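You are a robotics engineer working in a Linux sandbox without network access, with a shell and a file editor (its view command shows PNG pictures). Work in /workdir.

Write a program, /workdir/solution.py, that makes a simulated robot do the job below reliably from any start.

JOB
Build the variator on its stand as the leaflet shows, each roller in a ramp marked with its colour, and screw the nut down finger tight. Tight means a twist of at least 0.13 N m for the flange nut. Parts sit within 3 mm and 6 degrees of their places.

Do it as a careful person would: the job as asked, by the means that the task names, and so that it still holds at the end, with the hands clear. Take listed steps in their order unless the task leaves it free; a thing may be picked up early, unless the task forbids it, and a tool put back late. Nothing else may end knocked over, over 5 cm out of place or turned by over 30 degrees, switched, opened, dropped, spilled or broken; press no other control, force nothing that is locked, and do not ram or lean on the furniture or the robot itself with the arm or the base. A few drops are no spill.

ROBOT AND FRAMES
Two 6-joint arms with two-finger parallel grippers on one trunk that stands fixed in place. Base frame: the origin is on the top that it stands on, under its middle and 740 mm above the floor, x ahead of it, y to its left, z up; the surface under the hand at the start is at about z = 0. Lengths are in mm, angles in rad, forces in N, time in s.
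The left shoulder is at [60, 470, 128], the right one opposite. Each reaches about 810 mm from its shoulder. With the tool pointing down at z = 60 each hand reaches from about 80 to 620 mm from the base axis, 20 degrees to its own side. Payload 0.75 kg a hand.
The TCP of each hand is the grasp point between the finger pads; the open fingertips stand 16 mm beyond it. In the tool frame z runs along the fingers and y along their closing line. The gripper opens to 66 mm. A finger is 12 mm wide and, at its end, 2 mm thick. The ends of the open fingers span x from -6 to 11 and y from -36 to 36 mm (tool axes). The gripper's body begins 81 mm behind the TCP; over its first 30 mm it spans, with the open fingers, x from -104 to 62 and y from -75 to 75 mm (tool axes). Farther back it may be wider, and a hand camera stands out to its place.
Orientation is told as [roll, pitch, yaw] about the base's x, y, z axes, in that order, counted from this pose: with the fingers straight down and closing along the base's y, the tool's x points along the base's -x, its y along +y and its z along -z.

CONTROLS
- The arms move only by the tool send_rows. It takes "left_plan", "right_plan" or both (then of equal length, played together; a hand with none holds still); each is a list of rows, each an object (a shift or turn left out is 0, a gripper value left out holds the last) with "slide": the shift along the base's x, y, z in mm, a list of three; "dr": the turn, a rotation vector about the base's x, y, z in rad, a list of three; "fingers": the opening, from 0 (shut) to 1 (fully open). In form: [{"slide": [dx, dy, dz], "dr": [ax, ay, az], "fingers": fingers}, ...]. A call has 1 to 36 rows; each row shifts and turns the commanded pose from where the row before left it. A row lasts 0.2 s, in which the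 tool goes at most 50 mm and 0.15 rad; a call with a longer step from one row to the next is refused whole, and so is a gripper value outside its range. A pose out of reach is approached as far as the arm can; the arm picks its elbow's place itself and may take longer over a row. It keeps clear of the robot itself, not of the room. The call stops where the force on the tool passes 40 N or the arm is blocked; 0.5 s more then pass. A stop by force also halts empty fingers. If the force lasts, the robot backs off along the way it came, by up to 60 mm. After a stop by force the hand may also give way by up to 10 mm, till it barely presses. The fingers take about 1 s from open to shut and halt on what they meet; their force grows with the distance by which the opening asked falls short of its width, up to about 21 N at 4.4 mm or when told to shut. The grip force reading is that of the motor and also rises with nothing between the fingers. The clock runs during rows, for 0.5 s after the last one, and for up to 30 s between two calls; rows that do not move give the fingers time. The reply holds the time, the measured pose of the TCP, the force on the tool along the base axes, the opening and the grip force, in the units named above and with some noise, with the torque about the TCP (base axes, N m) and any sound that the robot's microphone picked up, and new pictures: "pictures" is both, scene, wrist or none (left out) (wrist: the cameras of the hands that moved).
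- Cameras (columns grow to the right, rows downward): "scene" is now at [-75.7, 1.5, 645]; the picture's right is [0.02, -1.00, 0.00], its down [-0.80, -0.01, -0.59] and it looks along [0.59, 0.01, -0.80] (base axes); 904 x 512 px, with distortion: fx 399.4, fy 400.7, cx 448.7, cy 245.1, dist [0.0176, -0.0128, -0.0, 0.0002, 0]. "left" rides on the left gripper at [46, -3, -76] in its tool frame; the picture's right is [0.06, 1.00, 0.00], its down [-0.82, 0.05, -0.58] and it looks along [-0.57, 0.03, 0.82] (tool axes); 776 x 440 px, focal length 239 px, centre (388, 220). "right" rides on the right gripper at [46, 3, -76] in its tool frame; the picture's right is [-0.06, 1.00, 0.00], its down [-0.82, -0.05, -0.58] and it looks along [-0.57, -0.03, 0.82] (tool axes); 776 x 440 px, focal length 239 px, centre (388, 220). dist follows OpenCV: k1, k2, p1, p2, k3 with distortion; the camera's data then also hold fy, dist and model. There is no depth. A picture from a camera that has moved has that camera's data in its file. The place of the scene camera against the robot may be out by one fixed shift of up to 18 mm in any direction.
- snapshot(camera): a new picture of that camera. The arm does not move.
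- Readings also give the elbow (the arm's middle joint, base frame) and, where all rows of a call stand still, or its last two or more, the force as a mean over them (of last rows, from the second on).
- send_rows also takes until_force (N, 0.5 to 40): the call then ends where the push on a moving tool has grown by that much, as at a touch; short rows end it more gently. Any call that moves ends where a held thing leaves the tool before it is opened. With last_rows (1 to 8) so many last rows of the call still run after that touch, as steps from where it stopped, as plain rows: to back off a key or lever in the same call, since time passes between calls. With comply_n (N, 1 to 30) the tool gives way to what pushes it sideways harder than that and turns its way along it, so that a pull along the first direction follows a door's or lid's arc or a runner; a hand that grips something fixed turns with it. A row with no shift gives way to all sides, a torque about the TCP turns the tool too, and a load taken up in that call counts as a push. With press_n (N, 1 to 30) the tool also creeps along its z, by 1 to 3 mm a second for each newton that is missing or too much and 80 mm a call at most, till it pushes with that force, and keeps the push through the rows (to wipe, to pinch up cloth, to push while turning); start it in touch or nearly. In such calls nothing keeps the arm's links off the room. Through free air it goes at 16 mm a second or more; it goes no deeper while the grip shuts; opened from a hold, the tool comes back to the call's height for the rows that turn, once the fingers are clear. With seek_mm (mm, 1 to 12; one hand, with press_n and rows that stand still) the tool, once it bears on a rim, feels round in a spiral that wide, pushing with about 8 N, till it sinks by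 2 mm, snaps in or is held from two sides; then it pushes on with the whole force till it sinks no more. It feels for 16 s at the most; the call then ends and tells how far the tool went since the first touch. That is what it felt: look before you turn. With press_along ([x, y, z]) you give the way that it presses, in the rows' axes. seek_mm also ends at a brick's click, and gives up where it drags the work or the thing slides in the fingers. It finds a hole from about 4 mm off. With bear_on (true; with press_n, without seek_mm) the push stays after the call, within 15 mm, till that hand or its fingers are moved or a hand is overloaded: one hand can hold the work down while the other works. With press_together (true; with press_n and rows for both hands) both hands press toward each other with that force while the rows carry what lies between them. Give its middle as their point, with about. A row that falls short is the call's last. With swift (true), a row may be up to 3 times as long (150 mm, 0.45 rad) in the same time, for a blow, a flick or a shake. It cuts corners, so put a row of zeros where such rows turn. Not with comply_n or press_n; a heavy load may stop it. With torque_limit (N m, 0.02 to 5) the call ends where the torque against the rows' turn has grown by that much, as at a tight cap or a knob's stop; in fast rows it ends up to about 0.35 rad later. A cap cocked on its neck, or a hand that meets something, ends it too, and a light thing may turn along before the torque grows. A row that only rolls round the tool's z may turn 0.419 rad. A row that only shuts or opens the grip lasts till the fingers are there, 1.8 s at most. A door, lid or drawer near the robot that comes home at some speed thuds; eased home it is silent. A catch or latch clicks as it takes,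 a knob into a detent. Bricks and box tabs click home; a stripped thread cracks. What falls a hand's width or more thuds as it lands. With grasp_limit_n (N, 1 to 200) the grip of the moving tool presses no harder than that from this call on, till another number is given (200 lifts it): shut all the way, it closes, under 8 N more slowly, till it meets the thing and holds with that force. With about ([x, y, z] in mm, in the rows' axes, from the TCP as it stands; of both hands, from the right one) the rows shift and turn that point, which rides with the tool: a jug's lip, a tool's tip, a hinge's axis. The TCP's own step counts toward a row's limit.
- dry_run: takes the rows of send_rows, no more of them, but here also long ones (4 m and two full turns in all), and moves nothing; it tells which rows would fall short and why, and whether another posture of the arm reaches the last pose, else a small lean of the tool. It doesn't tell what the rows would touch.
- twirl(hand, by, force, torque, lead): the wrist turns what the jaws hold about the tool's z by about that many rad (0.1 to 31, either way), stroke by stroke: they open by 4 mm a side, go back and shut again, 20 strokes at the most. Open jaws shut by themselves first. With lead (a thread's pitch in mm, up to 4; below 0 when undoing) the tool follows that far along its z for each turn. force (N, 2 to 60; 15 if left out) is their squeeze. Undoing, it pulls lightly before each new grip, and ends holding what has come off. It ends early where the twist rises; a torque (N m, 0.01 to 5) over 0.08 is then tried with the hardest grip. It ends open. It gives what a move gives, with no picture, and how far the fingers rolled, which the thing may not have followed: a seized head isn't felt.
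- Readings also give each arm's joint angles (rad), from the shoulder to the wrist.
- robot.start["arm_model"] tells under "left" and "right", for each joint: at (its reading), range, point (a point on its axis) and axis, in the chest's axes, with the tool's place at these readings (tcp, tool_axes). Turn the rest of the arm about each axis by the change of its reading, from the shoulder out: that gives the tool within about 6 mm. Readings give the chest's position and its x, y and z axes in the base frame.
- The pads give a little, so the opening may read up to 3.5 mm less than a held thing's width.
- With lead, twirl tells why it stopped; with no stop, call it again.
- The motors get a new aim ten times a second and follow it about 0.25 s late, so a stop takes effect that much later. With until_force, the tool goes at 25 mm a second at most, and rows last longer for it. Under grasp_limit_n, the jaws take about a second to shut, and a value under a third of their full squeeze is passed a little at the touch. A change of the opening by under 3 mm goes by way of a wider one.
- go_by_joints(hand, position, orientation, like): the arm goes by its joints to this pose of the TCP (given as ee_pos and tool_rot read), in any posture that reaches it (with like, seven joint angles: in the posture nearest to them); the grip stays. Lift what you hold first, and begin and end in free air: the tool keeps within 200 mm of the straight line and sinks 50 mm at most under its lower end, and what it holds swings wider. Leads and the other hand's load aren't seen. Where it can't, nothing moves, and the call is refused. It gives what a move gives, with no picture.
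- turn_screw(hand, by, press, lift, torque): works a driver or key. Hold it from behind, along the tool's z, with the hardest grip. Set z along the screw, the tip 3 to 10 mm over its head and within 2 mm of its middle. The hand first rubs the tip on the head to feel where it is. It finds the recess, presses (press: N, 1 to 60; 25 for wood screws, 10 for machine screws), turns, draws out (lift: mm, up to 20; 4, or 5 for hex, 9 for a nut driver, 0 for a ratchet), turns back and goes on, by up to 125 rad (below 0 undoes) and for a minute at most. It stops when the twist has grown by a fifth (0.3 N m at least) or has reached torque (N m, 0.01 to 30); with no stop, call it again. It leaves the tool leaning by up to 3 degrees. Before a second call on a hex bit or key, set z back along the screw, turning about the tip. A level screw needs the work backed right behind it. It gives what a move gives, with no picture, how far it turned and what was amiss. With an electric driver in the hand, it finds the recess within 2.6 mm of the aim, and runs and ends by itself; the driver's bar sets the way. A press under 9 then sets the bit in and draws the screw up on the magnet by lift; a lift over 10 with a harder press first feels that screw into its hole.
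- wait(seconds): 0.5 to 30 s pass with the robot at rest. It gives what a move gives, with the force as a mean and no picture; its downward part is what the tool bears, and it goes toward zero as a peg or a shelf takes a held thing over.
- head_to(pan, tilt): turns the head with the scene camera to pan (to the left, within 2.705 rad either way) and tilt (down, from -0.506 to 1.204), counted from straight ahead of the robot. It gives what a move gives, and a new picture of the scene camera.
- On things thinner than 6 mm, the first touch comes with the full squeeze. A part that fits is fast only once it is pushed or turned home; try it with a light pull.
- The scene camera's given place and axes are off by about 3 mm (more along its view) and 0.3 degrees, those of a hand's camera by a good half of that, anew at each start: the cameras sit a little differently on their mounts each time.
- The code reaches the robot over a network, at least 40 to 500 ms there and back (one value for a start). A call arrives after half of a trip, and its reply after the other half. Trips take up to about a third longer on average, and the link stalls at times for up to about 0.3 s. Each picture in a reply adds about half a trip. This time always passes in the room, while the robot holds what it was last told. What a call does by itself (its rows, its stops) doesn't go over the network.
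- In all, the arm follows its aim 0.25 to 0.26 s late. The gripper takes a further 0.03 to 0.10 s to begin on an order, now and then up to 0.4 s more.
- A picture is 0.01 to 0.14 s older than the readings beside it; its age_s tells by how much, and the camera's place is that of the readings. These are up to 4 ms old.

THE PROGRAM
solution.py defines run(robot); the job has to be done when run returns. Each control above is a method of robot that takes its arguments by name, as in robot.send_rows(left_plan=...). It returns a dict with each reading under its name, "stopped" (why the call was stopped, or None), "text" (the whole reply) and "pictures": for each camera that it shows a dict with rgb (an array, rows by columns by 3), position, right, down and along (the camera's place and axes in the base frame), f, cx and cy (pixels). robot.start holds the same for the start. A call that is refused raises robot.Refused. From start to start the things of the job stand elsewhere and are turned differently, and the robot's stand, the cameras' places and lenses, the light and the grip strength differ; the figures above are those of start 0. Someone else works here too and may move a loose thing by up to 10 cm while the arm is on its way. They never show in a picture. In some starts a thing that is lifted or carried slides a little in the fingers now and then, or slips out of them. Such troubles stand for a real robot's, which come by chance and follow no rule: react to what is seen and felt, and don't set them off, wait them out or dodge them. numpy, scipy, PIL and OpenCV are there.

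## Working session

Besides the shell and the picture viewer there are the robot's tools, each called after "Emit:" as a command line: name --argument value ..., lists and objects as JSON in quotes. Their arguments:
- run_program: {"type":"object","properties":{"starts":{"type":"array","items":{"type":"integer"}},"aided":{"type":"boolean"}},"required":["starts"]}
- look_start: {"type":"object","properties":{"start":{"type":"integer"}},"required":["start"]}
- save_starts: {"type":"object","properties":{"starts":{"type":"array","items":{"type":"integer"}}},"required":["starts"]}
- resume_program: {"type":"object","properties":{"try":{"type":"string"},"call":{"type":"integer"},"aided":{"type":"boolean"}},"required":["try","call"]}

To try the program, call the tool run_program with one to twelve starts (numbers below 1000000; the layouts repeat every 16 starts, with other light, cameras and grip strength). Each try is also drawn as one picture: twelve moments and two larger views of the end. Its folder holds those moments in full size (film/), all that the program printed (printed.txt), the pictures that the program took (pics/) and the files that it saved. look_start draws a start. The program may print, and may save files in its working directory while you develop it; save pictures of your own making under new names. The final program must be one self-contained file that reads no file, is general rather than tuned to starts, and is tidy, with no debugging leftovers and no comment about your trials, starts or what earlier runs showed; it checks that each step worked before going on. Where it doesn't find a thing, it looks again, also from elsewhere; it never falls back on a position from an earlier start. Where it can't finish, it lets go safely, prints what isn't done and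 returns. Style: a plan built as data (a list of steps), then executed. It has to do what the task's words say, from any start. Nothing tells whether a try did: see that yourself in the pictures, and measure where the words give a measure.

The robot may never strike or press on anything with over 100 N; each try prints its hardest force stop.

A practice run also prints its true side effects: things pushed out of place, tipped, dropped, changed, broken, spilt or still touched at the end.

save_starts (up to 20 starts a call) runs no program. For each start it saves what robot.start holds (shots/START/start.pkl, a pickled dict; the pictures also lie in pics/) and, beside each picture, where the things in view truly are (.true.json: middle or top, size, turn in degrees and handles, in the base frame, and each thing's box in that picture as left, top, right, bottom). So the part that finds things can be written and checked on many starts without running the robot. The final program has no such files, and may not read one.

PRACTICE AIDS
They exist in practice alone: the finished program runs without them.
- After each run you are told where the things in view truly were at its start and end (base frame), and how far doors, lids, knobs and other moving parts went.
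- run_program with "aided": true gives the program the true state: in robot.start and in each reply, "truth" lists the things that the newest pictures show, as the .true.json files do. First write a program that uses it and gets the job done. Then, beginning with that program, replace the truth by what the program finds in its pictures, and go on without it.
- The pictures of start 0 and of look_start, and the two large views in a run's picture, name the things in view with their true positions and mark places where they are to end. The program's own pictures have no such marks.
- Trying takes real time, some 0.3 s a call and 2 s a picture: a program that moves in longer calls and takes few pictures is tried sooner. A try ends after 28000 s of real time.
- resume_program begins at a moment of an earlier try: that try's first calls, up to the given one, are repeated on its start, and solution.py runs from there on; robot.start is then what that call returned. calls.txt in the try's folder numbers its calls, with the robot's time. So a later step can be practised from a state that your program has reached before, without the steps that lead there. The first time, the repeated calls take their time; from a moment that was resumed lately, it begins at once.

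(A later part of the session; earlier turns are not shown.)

View /workdir/v/a.png

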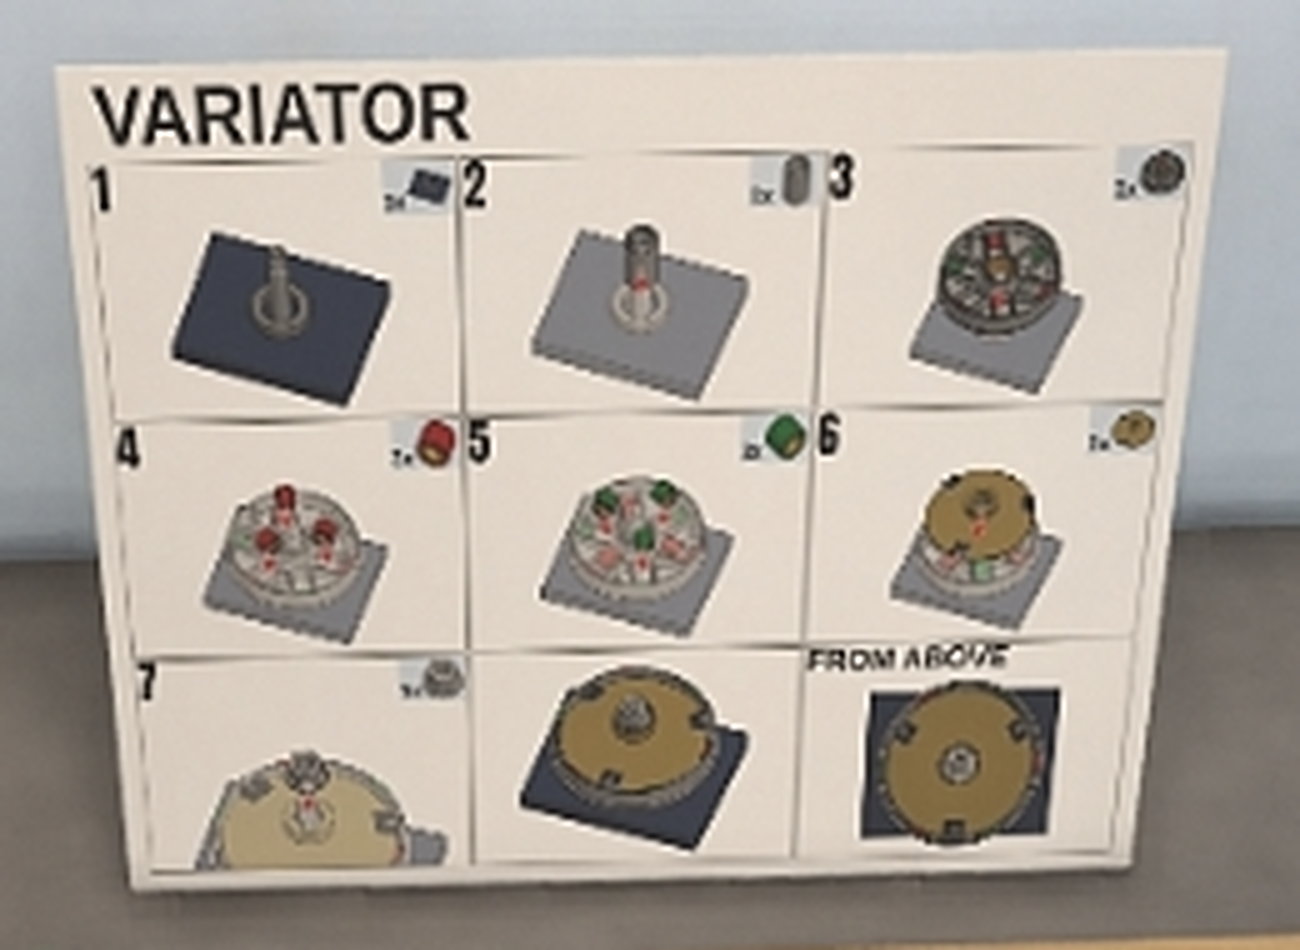

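View /workdir/v/m2.png

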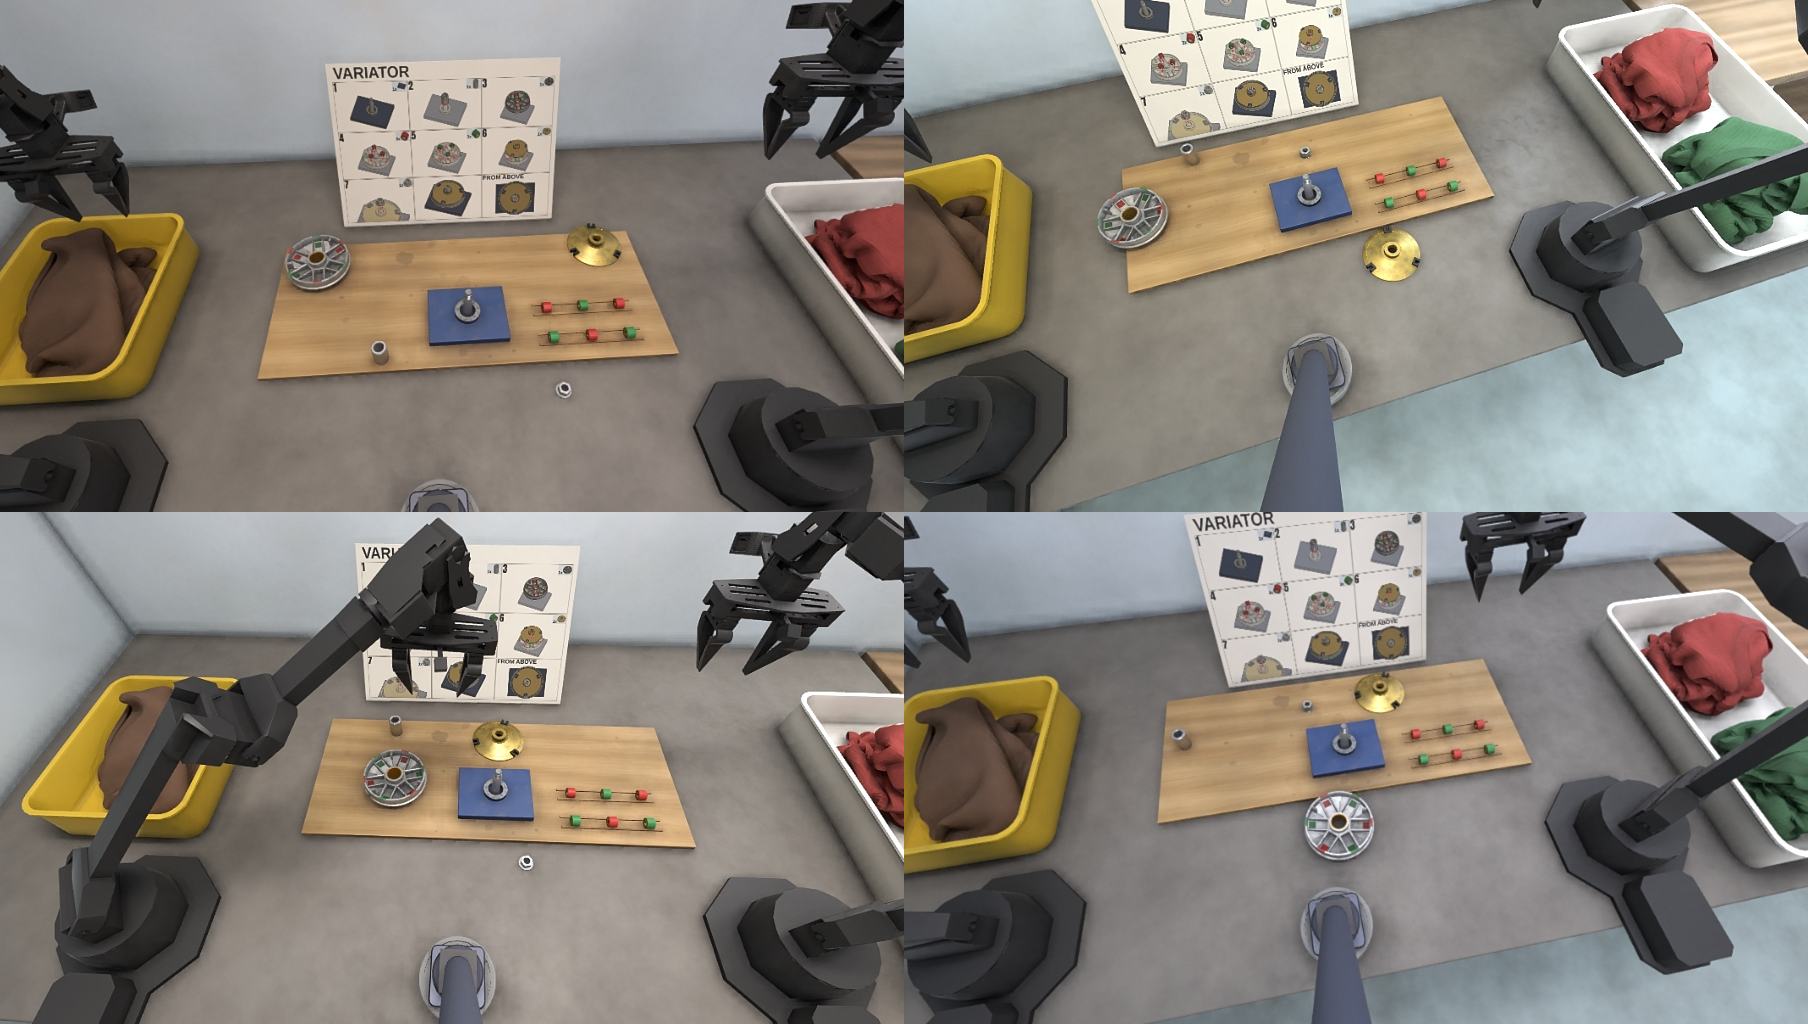

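View /workdir/v/m3.png

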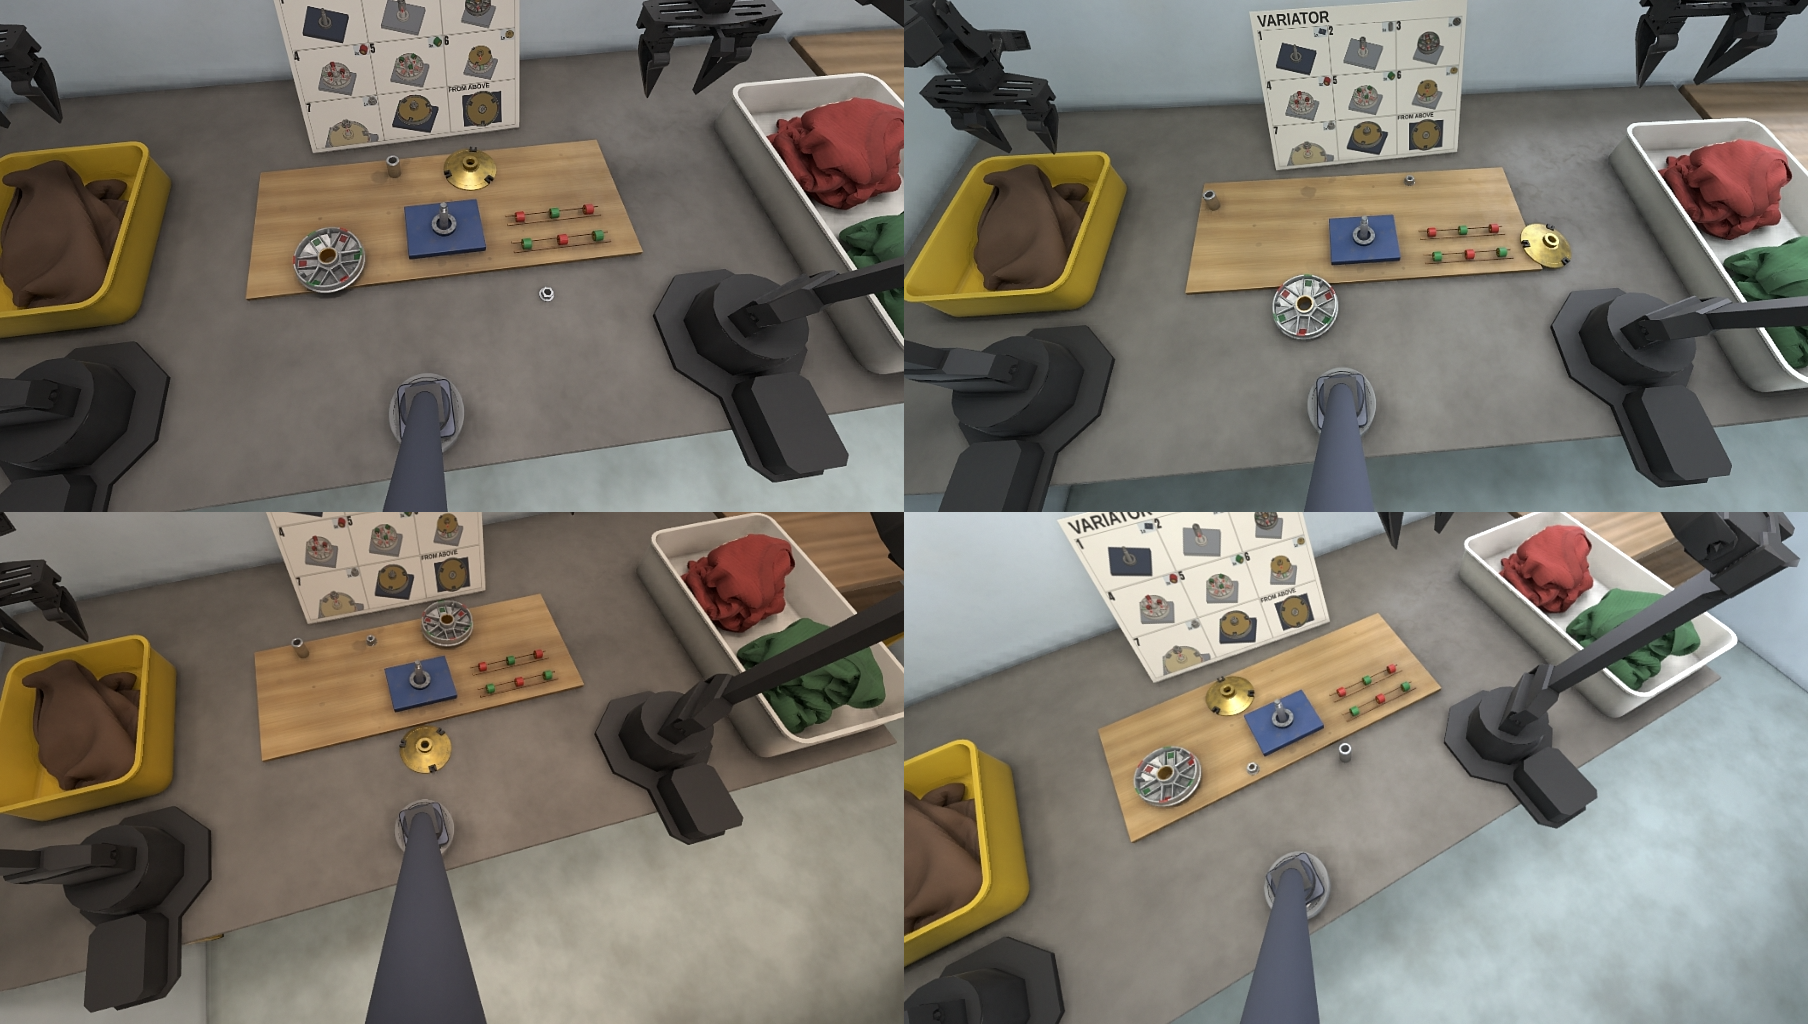

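Emit:
look_start --start 19

```text
t: 0.0
left_ee_pos: [396.9, 469.7, 292.8]
left_tool_rot: [0.003, 0.011, 0.0]
left_wrist_force: [0.3, -0.2, -0.7]
left_wrist_torque: [-0.04, -0.05, 0.01]
left_width: 65.9
left_grasp_force: 0.1
left_joint angles: [0.003, -0.047, 0.0, 1.408, -0.003, 1.791, 0.0]
left_elbow: [105.1, 471.6, 430.2]
right_ee_pos: [387.8, -410.3, 297.3]
right_tool_rot: [-0.003, 0.009, -0.005]
right_wrist_force: [0.7, 0.6, -0.4]
right_wrist_torque: [0.01, 0.0, 0.04]
right_width: 66.1
right_grasp_force: 0.2
right_joint angles: [0.182, -0.056, 0.0, 1.405, -0.002, 1.803, 0.185]
right_elbow: [100.8, -462.1, 432.0]
chest position: [-0.1, -0.1, 128.1]
chest axes: [[1.0, 0.0, 0.0], [0.0, 1.0, 0.0], [0.0, 0.0, 1.0]]
head pan, tilt: [-0.068, 1.021]
pictures: runs/002_start19/pics/000_scene.png, runs/002_start19/pics/000_right.png, runs/002_start19/pics/000_left.png
```

View /workdir/runs/002_start19/pics/000_scene.png

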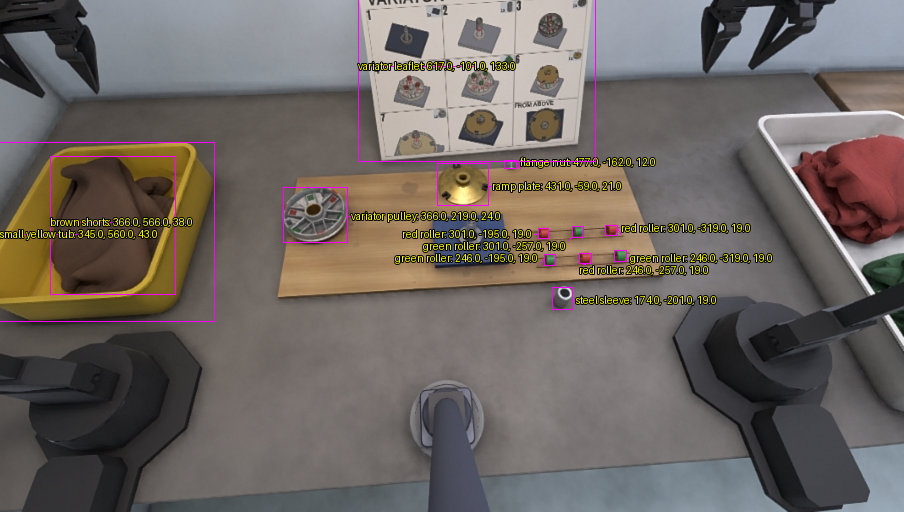

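Emit:
save_starts --starts '[16,17,18,19,20,21,22,23,24,25,26,27,28,29,30,31,35,51,47,63]'

```text
shots/16: start.pkl, pics/000_scene.true.json, pics/000_right.true.json, pics/000_left.true.json
shots/17: start.pkl, pics/000_scene.true.json, pics/000_right.true.json, pics/000_left.true.json
shots/18: start.pkl, pics/000_scene.true.json, pics/000_right.true.json, pics/000_left.true.json
shots/19: start.pkl, pics/000_scene.true.json, pics/000_right.true.json, pics/000_left.true.json
shots/20: start.pkl, pics/000_scene.true.json, pics/000_right.true.json, pics/000_left.true.json
shots/21: start.pkl, pics/000_scene.true.json, pics/000_right.true.json, pics/000_left.true.json
shots/22: start.pkl, pics/000_scene.true.json, pics/000_right.true.json, pics/000_left.true.json
shots/23: start.pkl, pics/000_scene.true.json, pics/000_right.true.json, pics/000_left.true.json
shots/24: start.pkl, pics/000_scene.true.json, pics/000_right.true.json, pics/000_left.true.json
shots/25: start.pkl, pics/000_scene.true.json, pics/000_right.true.json, pics/000_left.true.json
shots/26: start.pkl, pics/000_scene.true.json, pics/000_right.true.json, pics/000_left.true.json
shots/27: start.pkl, pics/000_scene.true.json, pics/000_right.true.json, pics/000_left.true.json
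shots/28: start.pkl, pics/000_scene.true.json, pics/000_right.true.json, pics/000_left.true.json
shots/29: start.pkl, pics/000_scene.true.json, pics/000_right.true.json, pics/000_left.true.json
shots/30: start.pkl, pics/000_scene.true.json, pics/000_right.true.json, pics/000_left.true.json
shots/31: start.pkl, pics/000_scene.true.json, pics/000_right.true.json, pics/000_left.true.json
shots/35: start.pkl, pics/000_scene.true.json, pics/000_right.true.json, pics/000_left.true.json
shots/51: start.pkl, pics/000_scene.true.json, pics/000_right.true.json, pics/000_left.true.json
shots/47: start.pkl, pics/000_scene.true.json, pics/000_right.true.json, pics/000_left.true.json
shots/63: start.pkl, pics/000_scene.true.json, pics/000_right.true.json, pics/000_left.true.json
```

```bash
cd /workdir; cat > solution.py <<'EOF'
import numpy as np, pickle, os, sys
from scipy.spatial.transform import Rotation as Rot
R0=np.diag([-1.,1,-1])
LOG=[]
def run(robot):
    print(os.getcwd(), sys.version, os.path.exists('/workdir/shots'))
    st={'r':robot.start}
    cmd={h:[np.array(robot.start[h+'_ee_pos'],float),Rot.from_euler('xyz',robot.start[h+'_tool_rot'])] for h in('left','right')}
    def go(h,p,rpy=(0,0,0),pic='wrist',f=None,tag=''):
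        p=np.array(p,float); R=Rot.from_euler('xyz',rpy)
        d=p-cmd[h][0]; w=(R*cmd[h][1].inv()).as_rotvec()
        n=int(max(1,np.ceil(np.linalg.norm(d)/30),np.ceil(np.linalg.norm(w)/0.12)))
        rows=[{'slide':list(d/n),'dr':list(w/n)} for _ in range(n)]+[{},{}]
        if f is not None: rows[0]['fingers']=f
        r=robot.send_rows(**{h+'_plan':rows},pictures=pic)
        cmd[h]=[p,R]
        print(tag,h,p,rpy,'->',r[h+'_ee_pos'],r[h+'_tool_rot'],r[h+'_wrist_force'],r['t'],r['stopped'])
        LOG.append((tag,r))
        return r
    # start 2: nut 138,-128 ; plate 403,-306; sleeve 382,-94; pulley 401,145; stand 295,-60
    go('left',[395,300,220],pic='none')
    r=go('left',[401,145,160],tag='pulley160')
    print(r['text'])
    go('left',[401,145,110],tag='pulley110')
    go('left',[401,145,75],tag='pulley75')
    go('left',[440,145,75],tag='pulley75b')
    go('left',[430,145,70],(0,0.6,0),tag='pulley top')
    go('left',[375,145,80],(0,-0.5,0),tag='pulley side')
    go('left',[380,145,200],pic='none')
    go('left',[380,330,220],pic='none')
    go('right',[403,-306,150],tag='plate150')
    go('right',[403,-306,70],tag='plate70')
    go('right',[375,-306,70],(0,-0.6,0),tag='plate side')
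    go('right',[301,-257,100],tag='roller100')
    go('right',[301,-257,55],tag='roller55')
    go('right',[295,-200,170],pic='none')
    go('right',[295,-60,170],tag='stand170')
    go('right',[295,-60,115],tag='stand115')
    go('right',[240,-60,100],(0,-0.6,0),tag='stand side')
    go('right',[240,-60,170],pic='none')
    go('right',[382,-94,170],pic='none')
    go('right',[382,-94,80],tag='sleeve')
    go('right',[382,-94,170],pic='none')
    go('right',[180,-150,170],pic='none')
    go('right',[138,-128,45],tag='nut')
    pickle.dump(LOG,open('log.pkl','wb'))
EOF
```

```text
(no output)
```

Emit:
run_program --starts '[2]' --aided true

```text
start 2: the program ran to its end; ended at 50 s after 24 calls; force stops 0; side effects: none; picture: runs/004_start2/film.png
truly, at the start (base frame, mm): steel sleeve middle [382.0, -94.0, 29.0], turned 41.0 degrees; variator pulley middle [401.0, 145.0, 24.0], turned -172.0 degrees; red roller middle [301.0, -195.0, 19.0], turned 0.0 degrees; green roller middle [246.0, -195.0, 19.0], turned 0.0 degrees; red roller middle [246.0, -257.0, 19.0], turned 0.0 degrees; green roller middle [301.0, -257.0, 19.0], turned 0.0 degrees; red roller middle [301.0, -319.0, 19.0], turned 0.0 degrees; green roller middle [246.0, -319.0, 19.0], turned 0.0 degrees; ramp plate middle [403.0, -306.0, 21.0], turned -54.0 degrees; flange nut middle [138.0, -128.0, 6.0], turned 4.0 degrees; brown shorts middle [365.0, 567.0, 38.0], its own corners (two of the hem, then the upper outer ends) [[376.0, 612.0, 5.0], [246.0, 603.0, 5.0], [247.0, 498.0, 10.0], [395.0, 473.0, 6.0]], the middle of its top edge [290.0, 546.0, 5.0], 18% lying open; small yellow tub middle [345.0, 560.0, 43.0], turned -90.0 degrees; variator stand middle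 [295.0, -60.0, 49.0], turned -90.0 degrees; variator parts board middle [340.0, -60.0, 7.0], turned -90.0 degrees
truly, at the end (base frame, mm): steel sleeve middle [382.0, -94.0, 29.0], turned 41.0 degrees; variator pulley middle [401.0, 145.0, 24.0], turned -172.0 degrees; red roller middle [301.0, -195.0, 19.0], turned 0.0 degrees; green roller middle [246.0, -195.0, 19.0], turned 0.0 degrees; red roller middle [246.0, -257.0, 19.0], turned 0.0 degrees; red roller middle [301.0, -319.0, 19.0], turned 0.0 degrees; ramp plate middle [403.0, -306.0, 21.0], turned -54.0 degrees; flange nut middle [138.0, -128.0, 6.0], turned 4.0 degrees; variator stand middle [295.0, -60.0, 49.0], turned -90.0 degrees; variator parts board middle [340.0, -60.0, 7.0], turned -90.0 degrees; brown shorts middle [365.0, 567.0, 38.0], its own corners (two of the hem, then the upper outer ends) [[376.0, 612.0, 5.0], [246.0, 603.0, 5.0], [247.0, 498.0, 10.0], [395.0, 473.0, 6.0]], the middle of its top edge [290.0, 546.0, 5.0], 18% lying open; small yellow tub middle [345.0, 560.0, 43.0], turned -90.0 degrees
, 146.5, 114.2] [0.0, -0.012, -0.002] [1.1, -1.1, 4.8] 6.1 None
pulley75 left [401. 145.  75.] (0, 0, 0) -> [400.7, 146.3, 78.8] [0.0, -0.014, -0.002] [1.6, 0.1, 4.9] 7.7 None
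pulley75b left [440. 145.  75.] (0, 0, 0) -> [437.2, 146.3, 75.0] [0.003, -0.009, 0.002] [-11.2, 8.6, -1.5] 9.2 None
pulley top left [430. 145.  70.] (0, 0.6, 0) -> [429.1, 145.8, 69.6] [0.01, 0.588, 0.007] [-10.8, 7.4, 0.8] 11.4 None
pulley side left [375. 145.  80.] (0, -0.5, 0) -> [374.0, 148.1, 66.6] [0.04, -0.488, -0.016] [7.4, -10.9, -2.3] 14.6 None
 left [380. 145. 200.] (0, 0, 0) -> [378.2, 144.9, 199.8] [0.014, -0.011, -0.002] [-10.3, 10.4, -6.2] 16.7 None
 left [380. 330. 220.] (0, 0, 0) -> [382.2, 328.3, 212.8] [0.017, 0.016, 0.0] [11.3, -4.8, 2.5] 19.2 None
plate150 right [ 403. -306.  150.] (0, 0, 0) -> [401.5, -307.0, 154.7] [0.007, -0.009, 0.0] [2.8, 0.0, 5.2] 21.7 None
plate70 right [ 403. -306.   70.] (0, 0, 0) -> [400.1, -307.0, 73.7] [0.007, -0.009, 0.0] [3.7, 1.6, 5.8] 23.5 None
plate side right [ 375. -306.   70.] (0, -0.6, 0) -> [372.3, -308.0, 65.9] [-0.016, -0.595, 0.007] [8.1, 6.5, -1.1] 25.7 None
roller100 right [ 301. -257.  100.] (0, 0, 0) -> [296.8, -260.3, 100.9] [-0.002, -0.01, -0.004] [-7.4, -7.8, -4.2] 27.8 None
roller55 right [ 301. -257.   55.] (0, 0, 0) -> [299.1, -257.2, 59.7] [0.005, -0.016, 0.0] [1.0, 1.8, 4.5] 29.4 None
 right [ 295. -200.  170.] (0, 0, 0) -> [292.9, -203.5, 161.5] [-0.019, 0.005, 0.0] [-1.8, -3.5, -7.4] 31.5 None
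stand170 right [295. -60. 170.] (0, 0, 0) -> [292.9, -63.0, 166.8] [-0.007, -0.007, 0.002] [-7.7, -15.2, -6.1] 33.6 None
stand115 right [295. -60. 115.] (0, 0, 0) -> [293.7, -60.7, 117.4] [0.0, -0.01, 0.002] [1.7, 3.0, 5.1] 35.2 None
stand side right [240. -60. 100.] (0, -0.6, 0) -> [238.1, -63.4, 87.0] [-0.042, -0.606, 0.023] [2.2, 14.9, -1.4] 37.5 None
 right [240. -60. 170.] (0, 0, 0) -> [237.1, -62.6, 168.0] [-0.003, -0.014, 0.002] [-6.0, -13.0, -5.5] 39.6 None
 right [382. -94. 170.] (0, 0, 0) -> [378.5, -95.4, 167.0] [-0.009, -0.005, 0.0] [-13.3, -14.3, -6.1] 41.7 None
sleeve right [382. -94.  80.] (0, 0, 0) -> [379.9, -94.3, 82.8] [-0.002, -0.011, 0.004] [3.2, 2.7, 5.0] 43.4 None
 right [382. -94. 170.] (0, 0, 0) -> [380.3, -95.4, 148.8] [-0.037, 0.019, -0.002] [-2.6, -3.9, -7.0] 45.2 None
 right [ 180. -150.  170.] (0, 0, 0) -> [179.1, -149.4, 164.0] [-0.024, 0.0, 0.002] [5.2, 11.6, 3.2] 47.7 None
nut right [ 138. -128.   45.] (0, 0, 0) -> [136.4, -128.6, 48.8] [0.002, -0.012, 0.002] [0.9, 2.5, 5.6] 49.8 None
```

```bash
cd /workdir; R=runs/004_start2; ls $R $R/pics | head -60 | tr '\n' ' '; head -30 $R/printed.txt; head -5 $R/calls.txt; python3 -c "
from PIL import Image
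import glob
fs=sorted(f for f in glob.glob('$R/pics/*.png') if not '000_' in f)
print(fs)
W=Image.new('RGB',(1552,1320))
for i,f in enumerate(fs[:6]): W.paste(Image.open(f),((i%2)*776,(i//2)*440))
W.save('v/a.png')
"
```

```text
runs/004_start2: calls.txt film film.png log.pkl pics printed.txt solution.py  runs/004_start2/pics: 000_left.json 000_left.png 000_right.json 000_right.png 000_scene.json 000_scene.png 002_left.json 002_left.png 003_left.json 003_left.png 005_left.json 005_left.png 006_left.json 006_left.png 007_left.json 007_left.png 009_left.json 009_left.png 013_right.json 013_right.png 014_right.json 014_right.png 016_right.json 016_right.png 017_right.json 017_right.png 018_right.json 018_right.png 021_right.json 021_right.png 022_right.json 022_right.png 024_right.json 024_right.png 028_right.json 028_right.png 032_right.json 032_right.png /workdir/runs/004_start2 3.13.15 (main, Aug  5 2026, 12:25:43) [GCC 15.3.0] True
 left [395. 300. 220.] (0, 0, 0) -> [393.2, 302.3, 220.3] [0.003, -0.011, -0.002] [-8.6, 4.0, -4.7] 2.2 None
pulley160 left [401. 145. 160.] (0, 0, 0) -> [399.3, 147.9, 160.3] [0.005, -0.007, -0.002] [-9.5, 9.6, -3.0] 4.5 None
t: 4.5
left_ee_pos: [399.3, 147.9, 160.3]
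left_tool_rot: [0.005, -0.007, -0.002]
left_wrist_force: [-9.5, 9.6, -3.0]
left_mean force: [-8.8, 8.95, -3.4]
left_wrist_torque: [-0.09, -0.03, -0.04]
left_width: 66.1
left_grasp_force: 0.1
left_joint angles: [0.763, 0.387, 0.0, 1.262, -0.009, 1.492, 0.761]
left_elbow: [183.8, 355.6, 384.4]
right_ee_pos: [358.0, -383.9, 313.5]
right_tool_rot: [0.0, 0.011, 0.0]
right_wrist_force: [1.8, 0.8, 1.9]
right_mean force: [2.01, 1.19, 2.81]
right_wrist_torque: [-0.11, 0.16, -0.03]
right_width: 66.2
right_grasp_force: 0.1
right_joint angles: [0.279, -0.12, 0.0, 1.421, 0.003, 1.852, 0.279]
right_elbow: [80.4, -465.9, 434.1]
left joints allow a turn about the tool's z of: [3.665, -2.269]
chest position: [0.0, -0.0, 128.0]
chest axes: [[1.0, 0.0, 0.0], [0.0, 1.0, 0.0], [0.0, 0.0, 1.0]]
head pan, tilt: [-0.04, 0.958]
pulley110 left [401. 145. 110.] (0, 0, 0) -> [400.8, 146.5, 114.2] [0.0, -0.012, -0.002] [1.1, -1.1, 4.8] 6.1 None
pulley75 left [401. 145.  75.] (0, 0, 0) -> [400.7, 146.3, 78.8] [0.0, -0.014, -0.002] [1.6, 0.1, 4.9] 7.7 None
pulley75b left [440. 145.  75.] (0, 0, 0) -> [437.2, 146.3, 75.0] [0.003, -0.009, 0.002] [-11.2, 8.6, -1.5] 9.2 None
pulley top left [430. 145.  70.] (0, 0.6, 0) -> [429.1, 145.8, 69.6] [0.01, 0.588, 0.007] [-10.8, 7.4, 0.8] 11.4 None
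1 2.2 s send_rows
2 4.5 s send_rows
3 6.1 s send_rows
4 7.7 s send_rows
5 9.2 s send_rows
['runs/004_start2/pics/002_left.png', 'runs/004_start2/pics/003_left.png', 'runs/004_start2/pics/005_left.png', 'runs/004_start2/pics/006_left.png', 'runs/004_start2/pics/007_left.png', 'runs/004_start2/pics/009_left.png', 'runs/004_start2/pics/013_right.png', 'runs/004_start2/pics/014_right.png', 'runs/004_start2/pics/016_right.png', 'runs/004_start2/pics/017_right.png', 'runs/004_start2/pics/018_right.png', 'runs/004_start2/pics/021_right.png', 'runs/004_start2/pics/022_right.png', 'runs/004_start2/pics/024_right.png', 'runs/004_start2/pics/028_right.png', 'runs/004_start2/pics/032_right.png']
```

View /workdir/v/a.png

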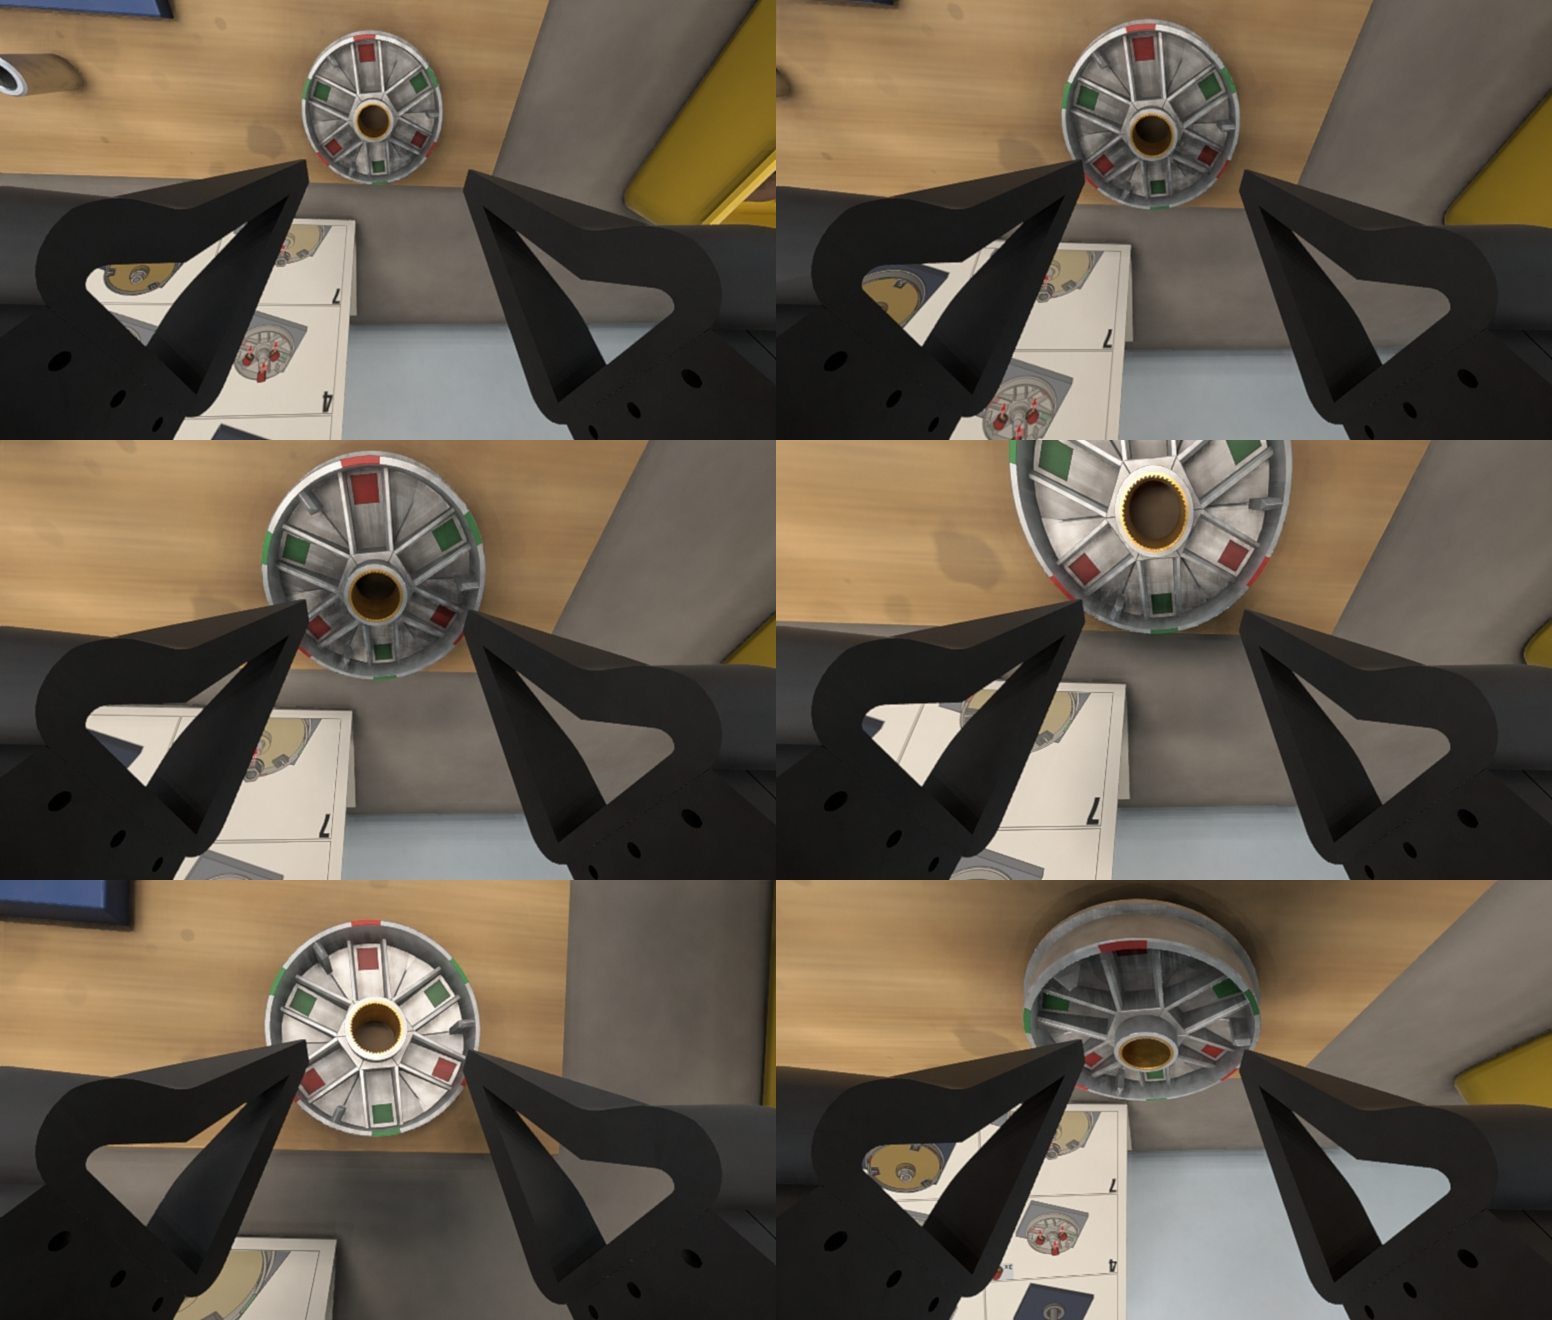

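```bash
cd /workdir; R=runs/004_start2; python3 -c "
from PIL import Image
import glob
fs=sorted(f for f in glob.glob('$R/pics/*.png') if not '000_' in f)
W=Image.new('RGB',(1800,1560))
sel=[fs[4],fs[5],fs[7],fs[8],fs[10],fs[12],fs[13],fs[14],fs[15]]
for i,f in enumerate(sel): W.paste(Image.open(f).crop((238,10,538,270)).resize((600,520),Image.LANCZOS),((i%3)*600,(i//3)*520))
W.save('v/a.png')
"
```

```text
(no output)
```

View /workdir/v/a.png

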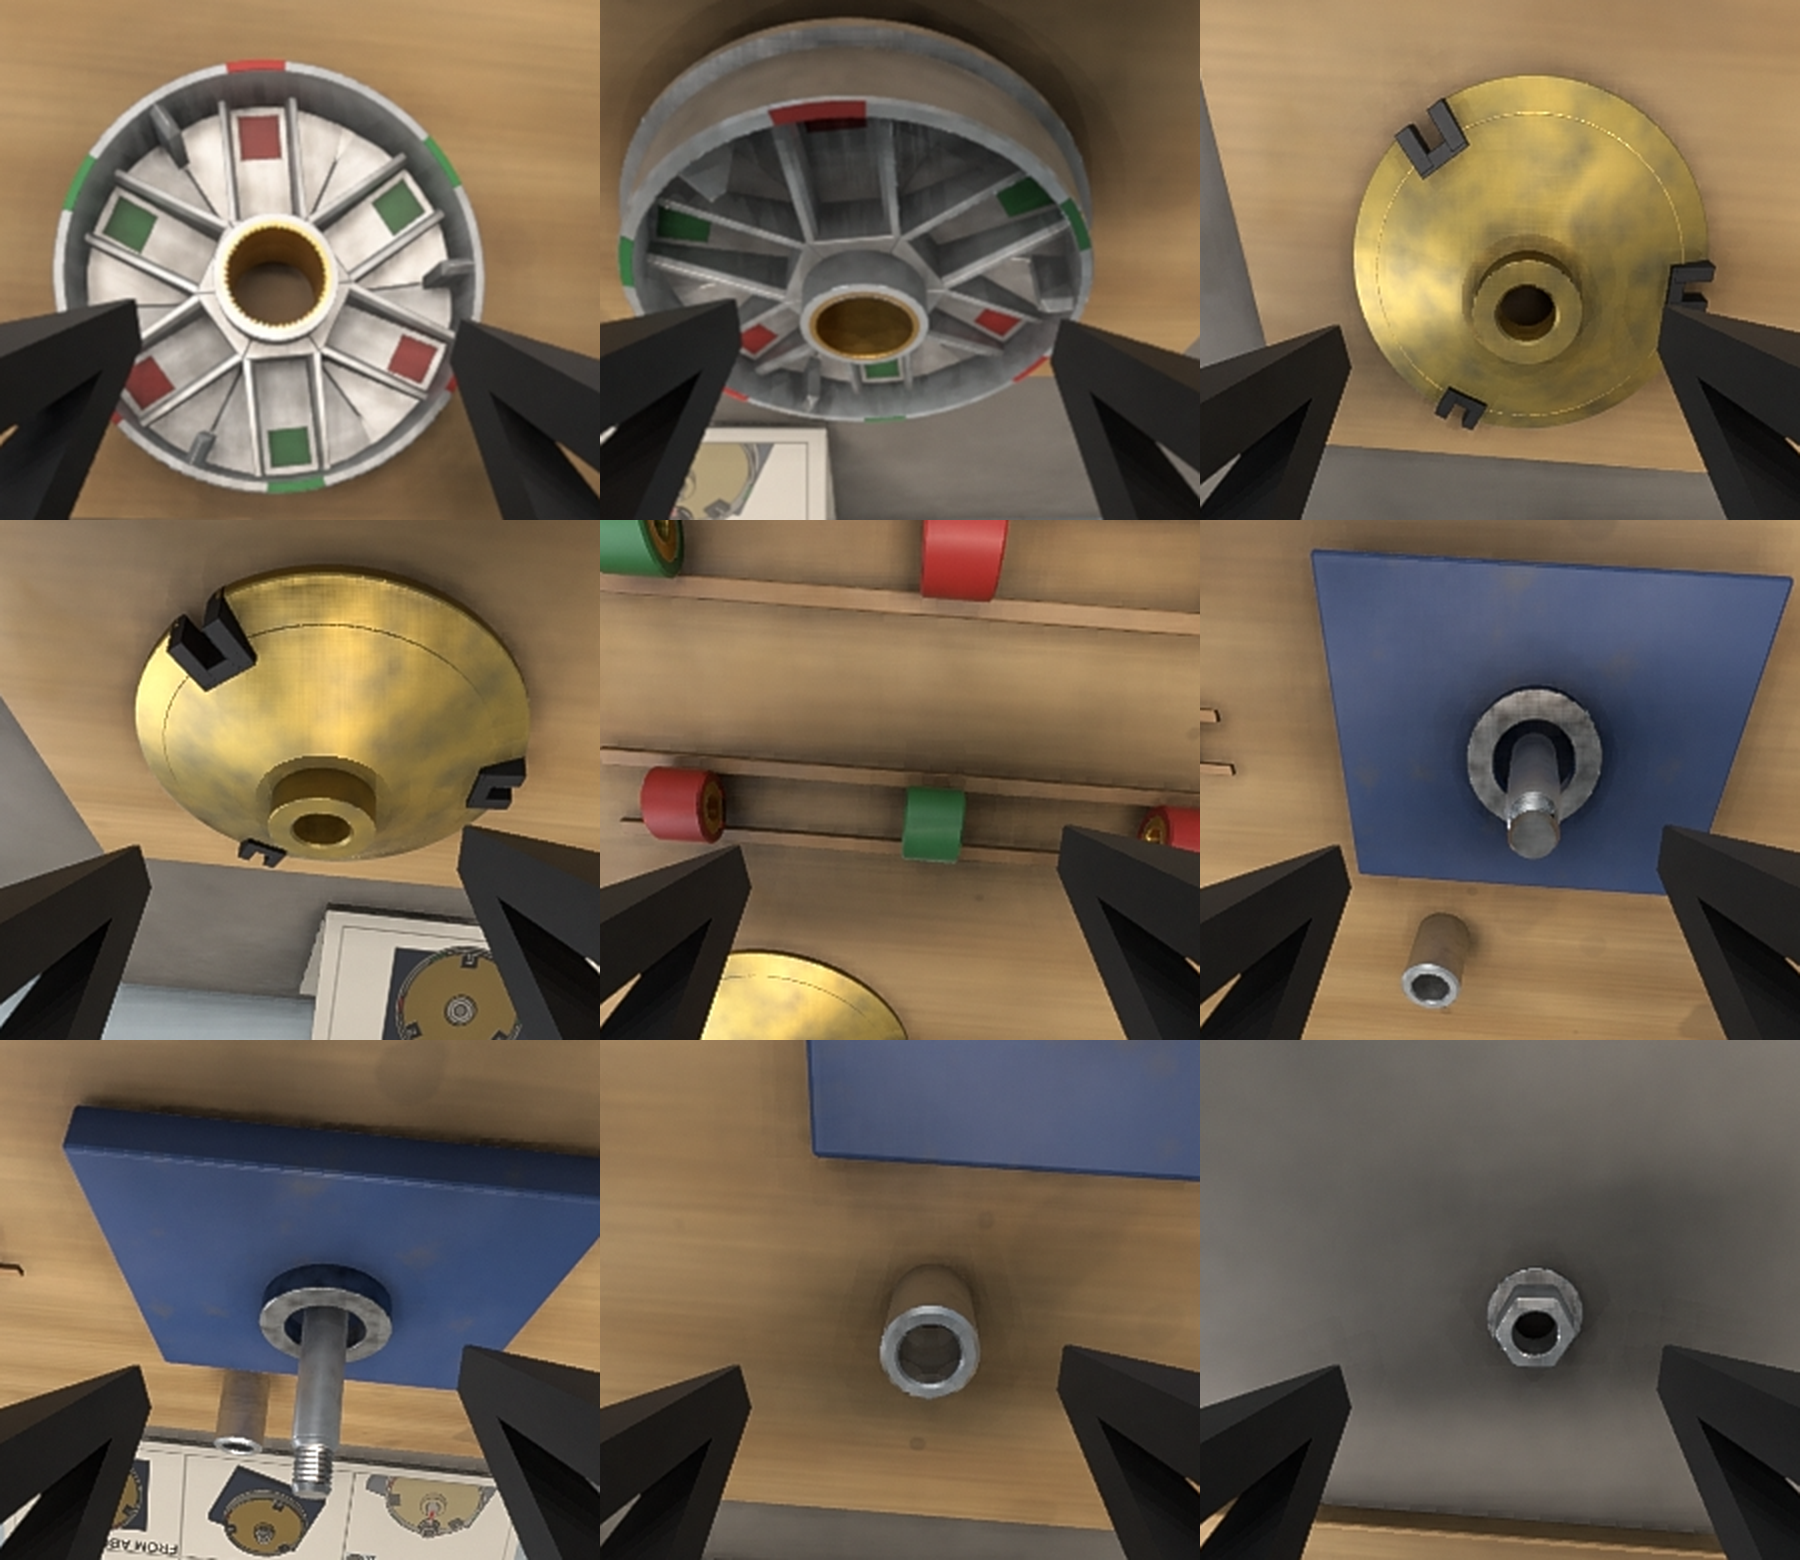

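```bash
cd /workdir; mkdir -p dev; cat > dev/kin.py <<'EOF'
import numpy as np
from scipy.spatial.transform import Rotation as Rot
R0=np.diag([-1.,1,-1])
J=[0,1,3,4,5,6]
class Kin:
    def __init__(s,start,h):
        m=start['arm_model'][h]
        s.at=np.array(m['at'])[J]; s.pt=np.array(m['point'])[J]+np.array([0,0,128.]); s.ax=np.array(m['axis'])[J]
        s.ax/=np.linalg.norm(s.ax,axis=1)[:,None]
        s.tcp=np.array(m['tcp'])+[0,0,128.]; s.R=Rot.from_matrix(np.array(m['tool_axes']).T).as_matrix()
        s.rng=np.array(m['range'])[J]
    def fk(s,q,jac=False):
        R=np.eye(3); t=np.zeros(3); A=[];P=[]
        for i in range(6):
            a=R@s.ax[i]; p=R@s.pt[i]+t; A.append(a);P.append(p)
            Q=Rot.from_rotvec(a*(q[i]-s.at[i])).as_matrix()
            R=Q@R; t=Q@(t-p)+p
        x=R@s.tcp+t
        if not jac: return x,R@s.R
        return x,R@s.R,np.array([np.r_[np.cross(a,x-p),a] for a,p in zip(A,P)]).T
    def ik(s,p,R,q):
        q=np.array(q,float)
        for _ in range(30):
            x,Q,Jm=s.fk(q,True)
            e=np.r_[p-x,Rot.from_matrix(R@Q.T).as_rotvec()]
            d=np.linalg.solve(Jm,e); q+=d*min(1,0.3/max(1e-9,abs(d).max()))
            if abs(d).max()<1e-7: break
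        return q
def rd(r,h):
    return np.array(r[h+'_ee_pos']),Rot.from_euler('xyz',r[h+'_tool_rot']).as_matrix()@R0,np.array(r[h+'_joint angles'])[J]
EOF
cat > solution.py <<'EOF'
import numpy as np, pickle, os, sys
from scipy.spatial.transform import Rotation as Rot
LOG=[]
def run(robot):
    cmd={h:[np.array(robot.start[h+'_ee_pos'],float),Rot.from_euler('xyz',robot.start[h+'_tool_rot'])] for h in('left','right')}
    def go(h,p,rpy=(0,0,0),tag='',still=0,step=30):
        p=np.array(p,float); R=Rot.from_euler('xyz',rpy)
        d=p-cmd[h][0]; w=(R*cmd[h][1].inv()).as_rotvec()
        n=int(max(1,np.ceil(np.linalg.norm(d)/step),np.ceil(np.linalg.norm(w)/0.12)))
        rows=[{'slide':list(d/n),'dr':list(w/n)} for _ in range(n)]+[{}]*still
        r=robot.send_rows(**{h+'_plan':rows})
        cmd[h]=[p,R]
        LOG.append((tag,h,p,rpy,r))
        return r
    def wait(h,s=0.5):
        r=robot.wait(seconds=s); LOG.append(('wait',h,cmd[h][0],cmd[h][1].as_euler('xyz'),r))
    h='right'
    go(h,[295,-60,200],tag='a')
    for i in range(3): wait(h)
    go(h,[295,-60,130],tag='down')
    for i in range(3): wait(h)
    go(h,[295,-60,220],tag='up')
    for i in range(4): wait(h)
    wait(h,5)
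    go(h,[295,-60,150],tag='down')
    p=np.array([295,-60,150.])
    for ax in (0,1,2):
        for sg,n in((1,6),(-1,12),(1,6)):
            for k in range(n):
                p[ax]+=sg*2; go(h,p,tag='step%d'%ax,still=1)
    wait(h,2)
    pickle.dump((robot.start,LOG),open('log.pkl','wb'))
EOF
```

```text
(no output)
```

Emit:
run_program --starts '[2]'

```text
start 2: the program ran to its end; ended at 106 s after 88 calls; force stops 0; side effects: none; picture: runs/005_start2/film.png
truly, at the start (base frame, mm): steel sleeve middle [382.0, -94.0, 29.0], turned 41.0 degrees; variator pulley middle [401.0, 145.0, 24.0], turned -172.0 degrees; red roller middle [301.0, -195.0, 19.0], turned 0.0 degrees; green roller middle [246.0, -195.0, 19.0], turned 0.0 degrees; red roller middle [246.0, -257.0, 19.0], turned 0.0 degrees; green roller middle [301.0, -257.0, 19.0], turned 0.0 degrees; red roller middle [301.0, -319.0, 19.0], turned 0.0 degrees; green roller middle [246.0, -319.0, 19.0], turned 0.0 degrees; ramp plate middle [403.0, -306.0, 21.0], turned -54.0 degrees; flange nut middle [138.0, -128.0, 6.0], turned 4.0 degrees; brown shorts middle [365.0, 567.0, 38.0], its own corners (two of the hem, then the upper outer ends) [[376.0, 612.0, 5.0], [246.0, 603.0, 5.0], [247.0, 498.0, 10.0], [395.0, 473.0, 6.0]], the middle of its top edge [290.0, 546.0, 5.0], 18% lying open; small yellow tub middle [345.0, 560.0, 43.0], turned -90.0 degrees; variator stand middle [295.0, -60.0, 49.0], turned -90.0 degrees; variator parts board middle [340.0, -60.0, 7.0], turned -90.0 degrees
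truly, at the end (base frame, mm): steel sleeve middle [382.0, -94.0, 29.0], turned 41.0 degrees; variator pulley middle [401.0, 145.0, 24.0], turned -172.0 degrees; red roller middle [301.0, -195.0, 19.0], turned 0.0 degrees; green roller middle [246.0, -195.0, 19.0], turned 0.0 degrees; red roller middle [246.0, -257.0, 19.0], turned 0.0 degrees; green roller middle [301.0, -257.0, 19.0], turned 0.0 degrees; red roller middle [301.0, -319.0, 19.0], turned 0.0 degrees; green roller middle [246.0, -319.0, 19.0], turned 0.0 degrees; ramp plate middle [403.0, -306.0, 21.0], turned -54.0 degrees; flange nut middle [138.0, -128.0, 6.0], turned 4.0 degrees; variator stand middle [295.0, -60.0, 49.0], turned -90.0 degrees; variator parts board middle [340.0, -60.0, 7.0], turned -90.0 degrees; brown shorts middle [365.0, 567.0, 38.0], its own corners (two of the hem, then the upper outer ends) [[376.0, 612.0, 5.0], [246.0, 603.0, 5.0], [247.0, 498.0, 10.0], [395.0, 473.0, 6.0]], the middle of its top edge [290.0, 546.0, 5.0], 18% lying open; small yellow tub middle [345.0, 560.0, 43.0], turned -90.0 degrees; variator leaflet middle [613.0, -85.0, 133.0], turned -91.0 degrees
```

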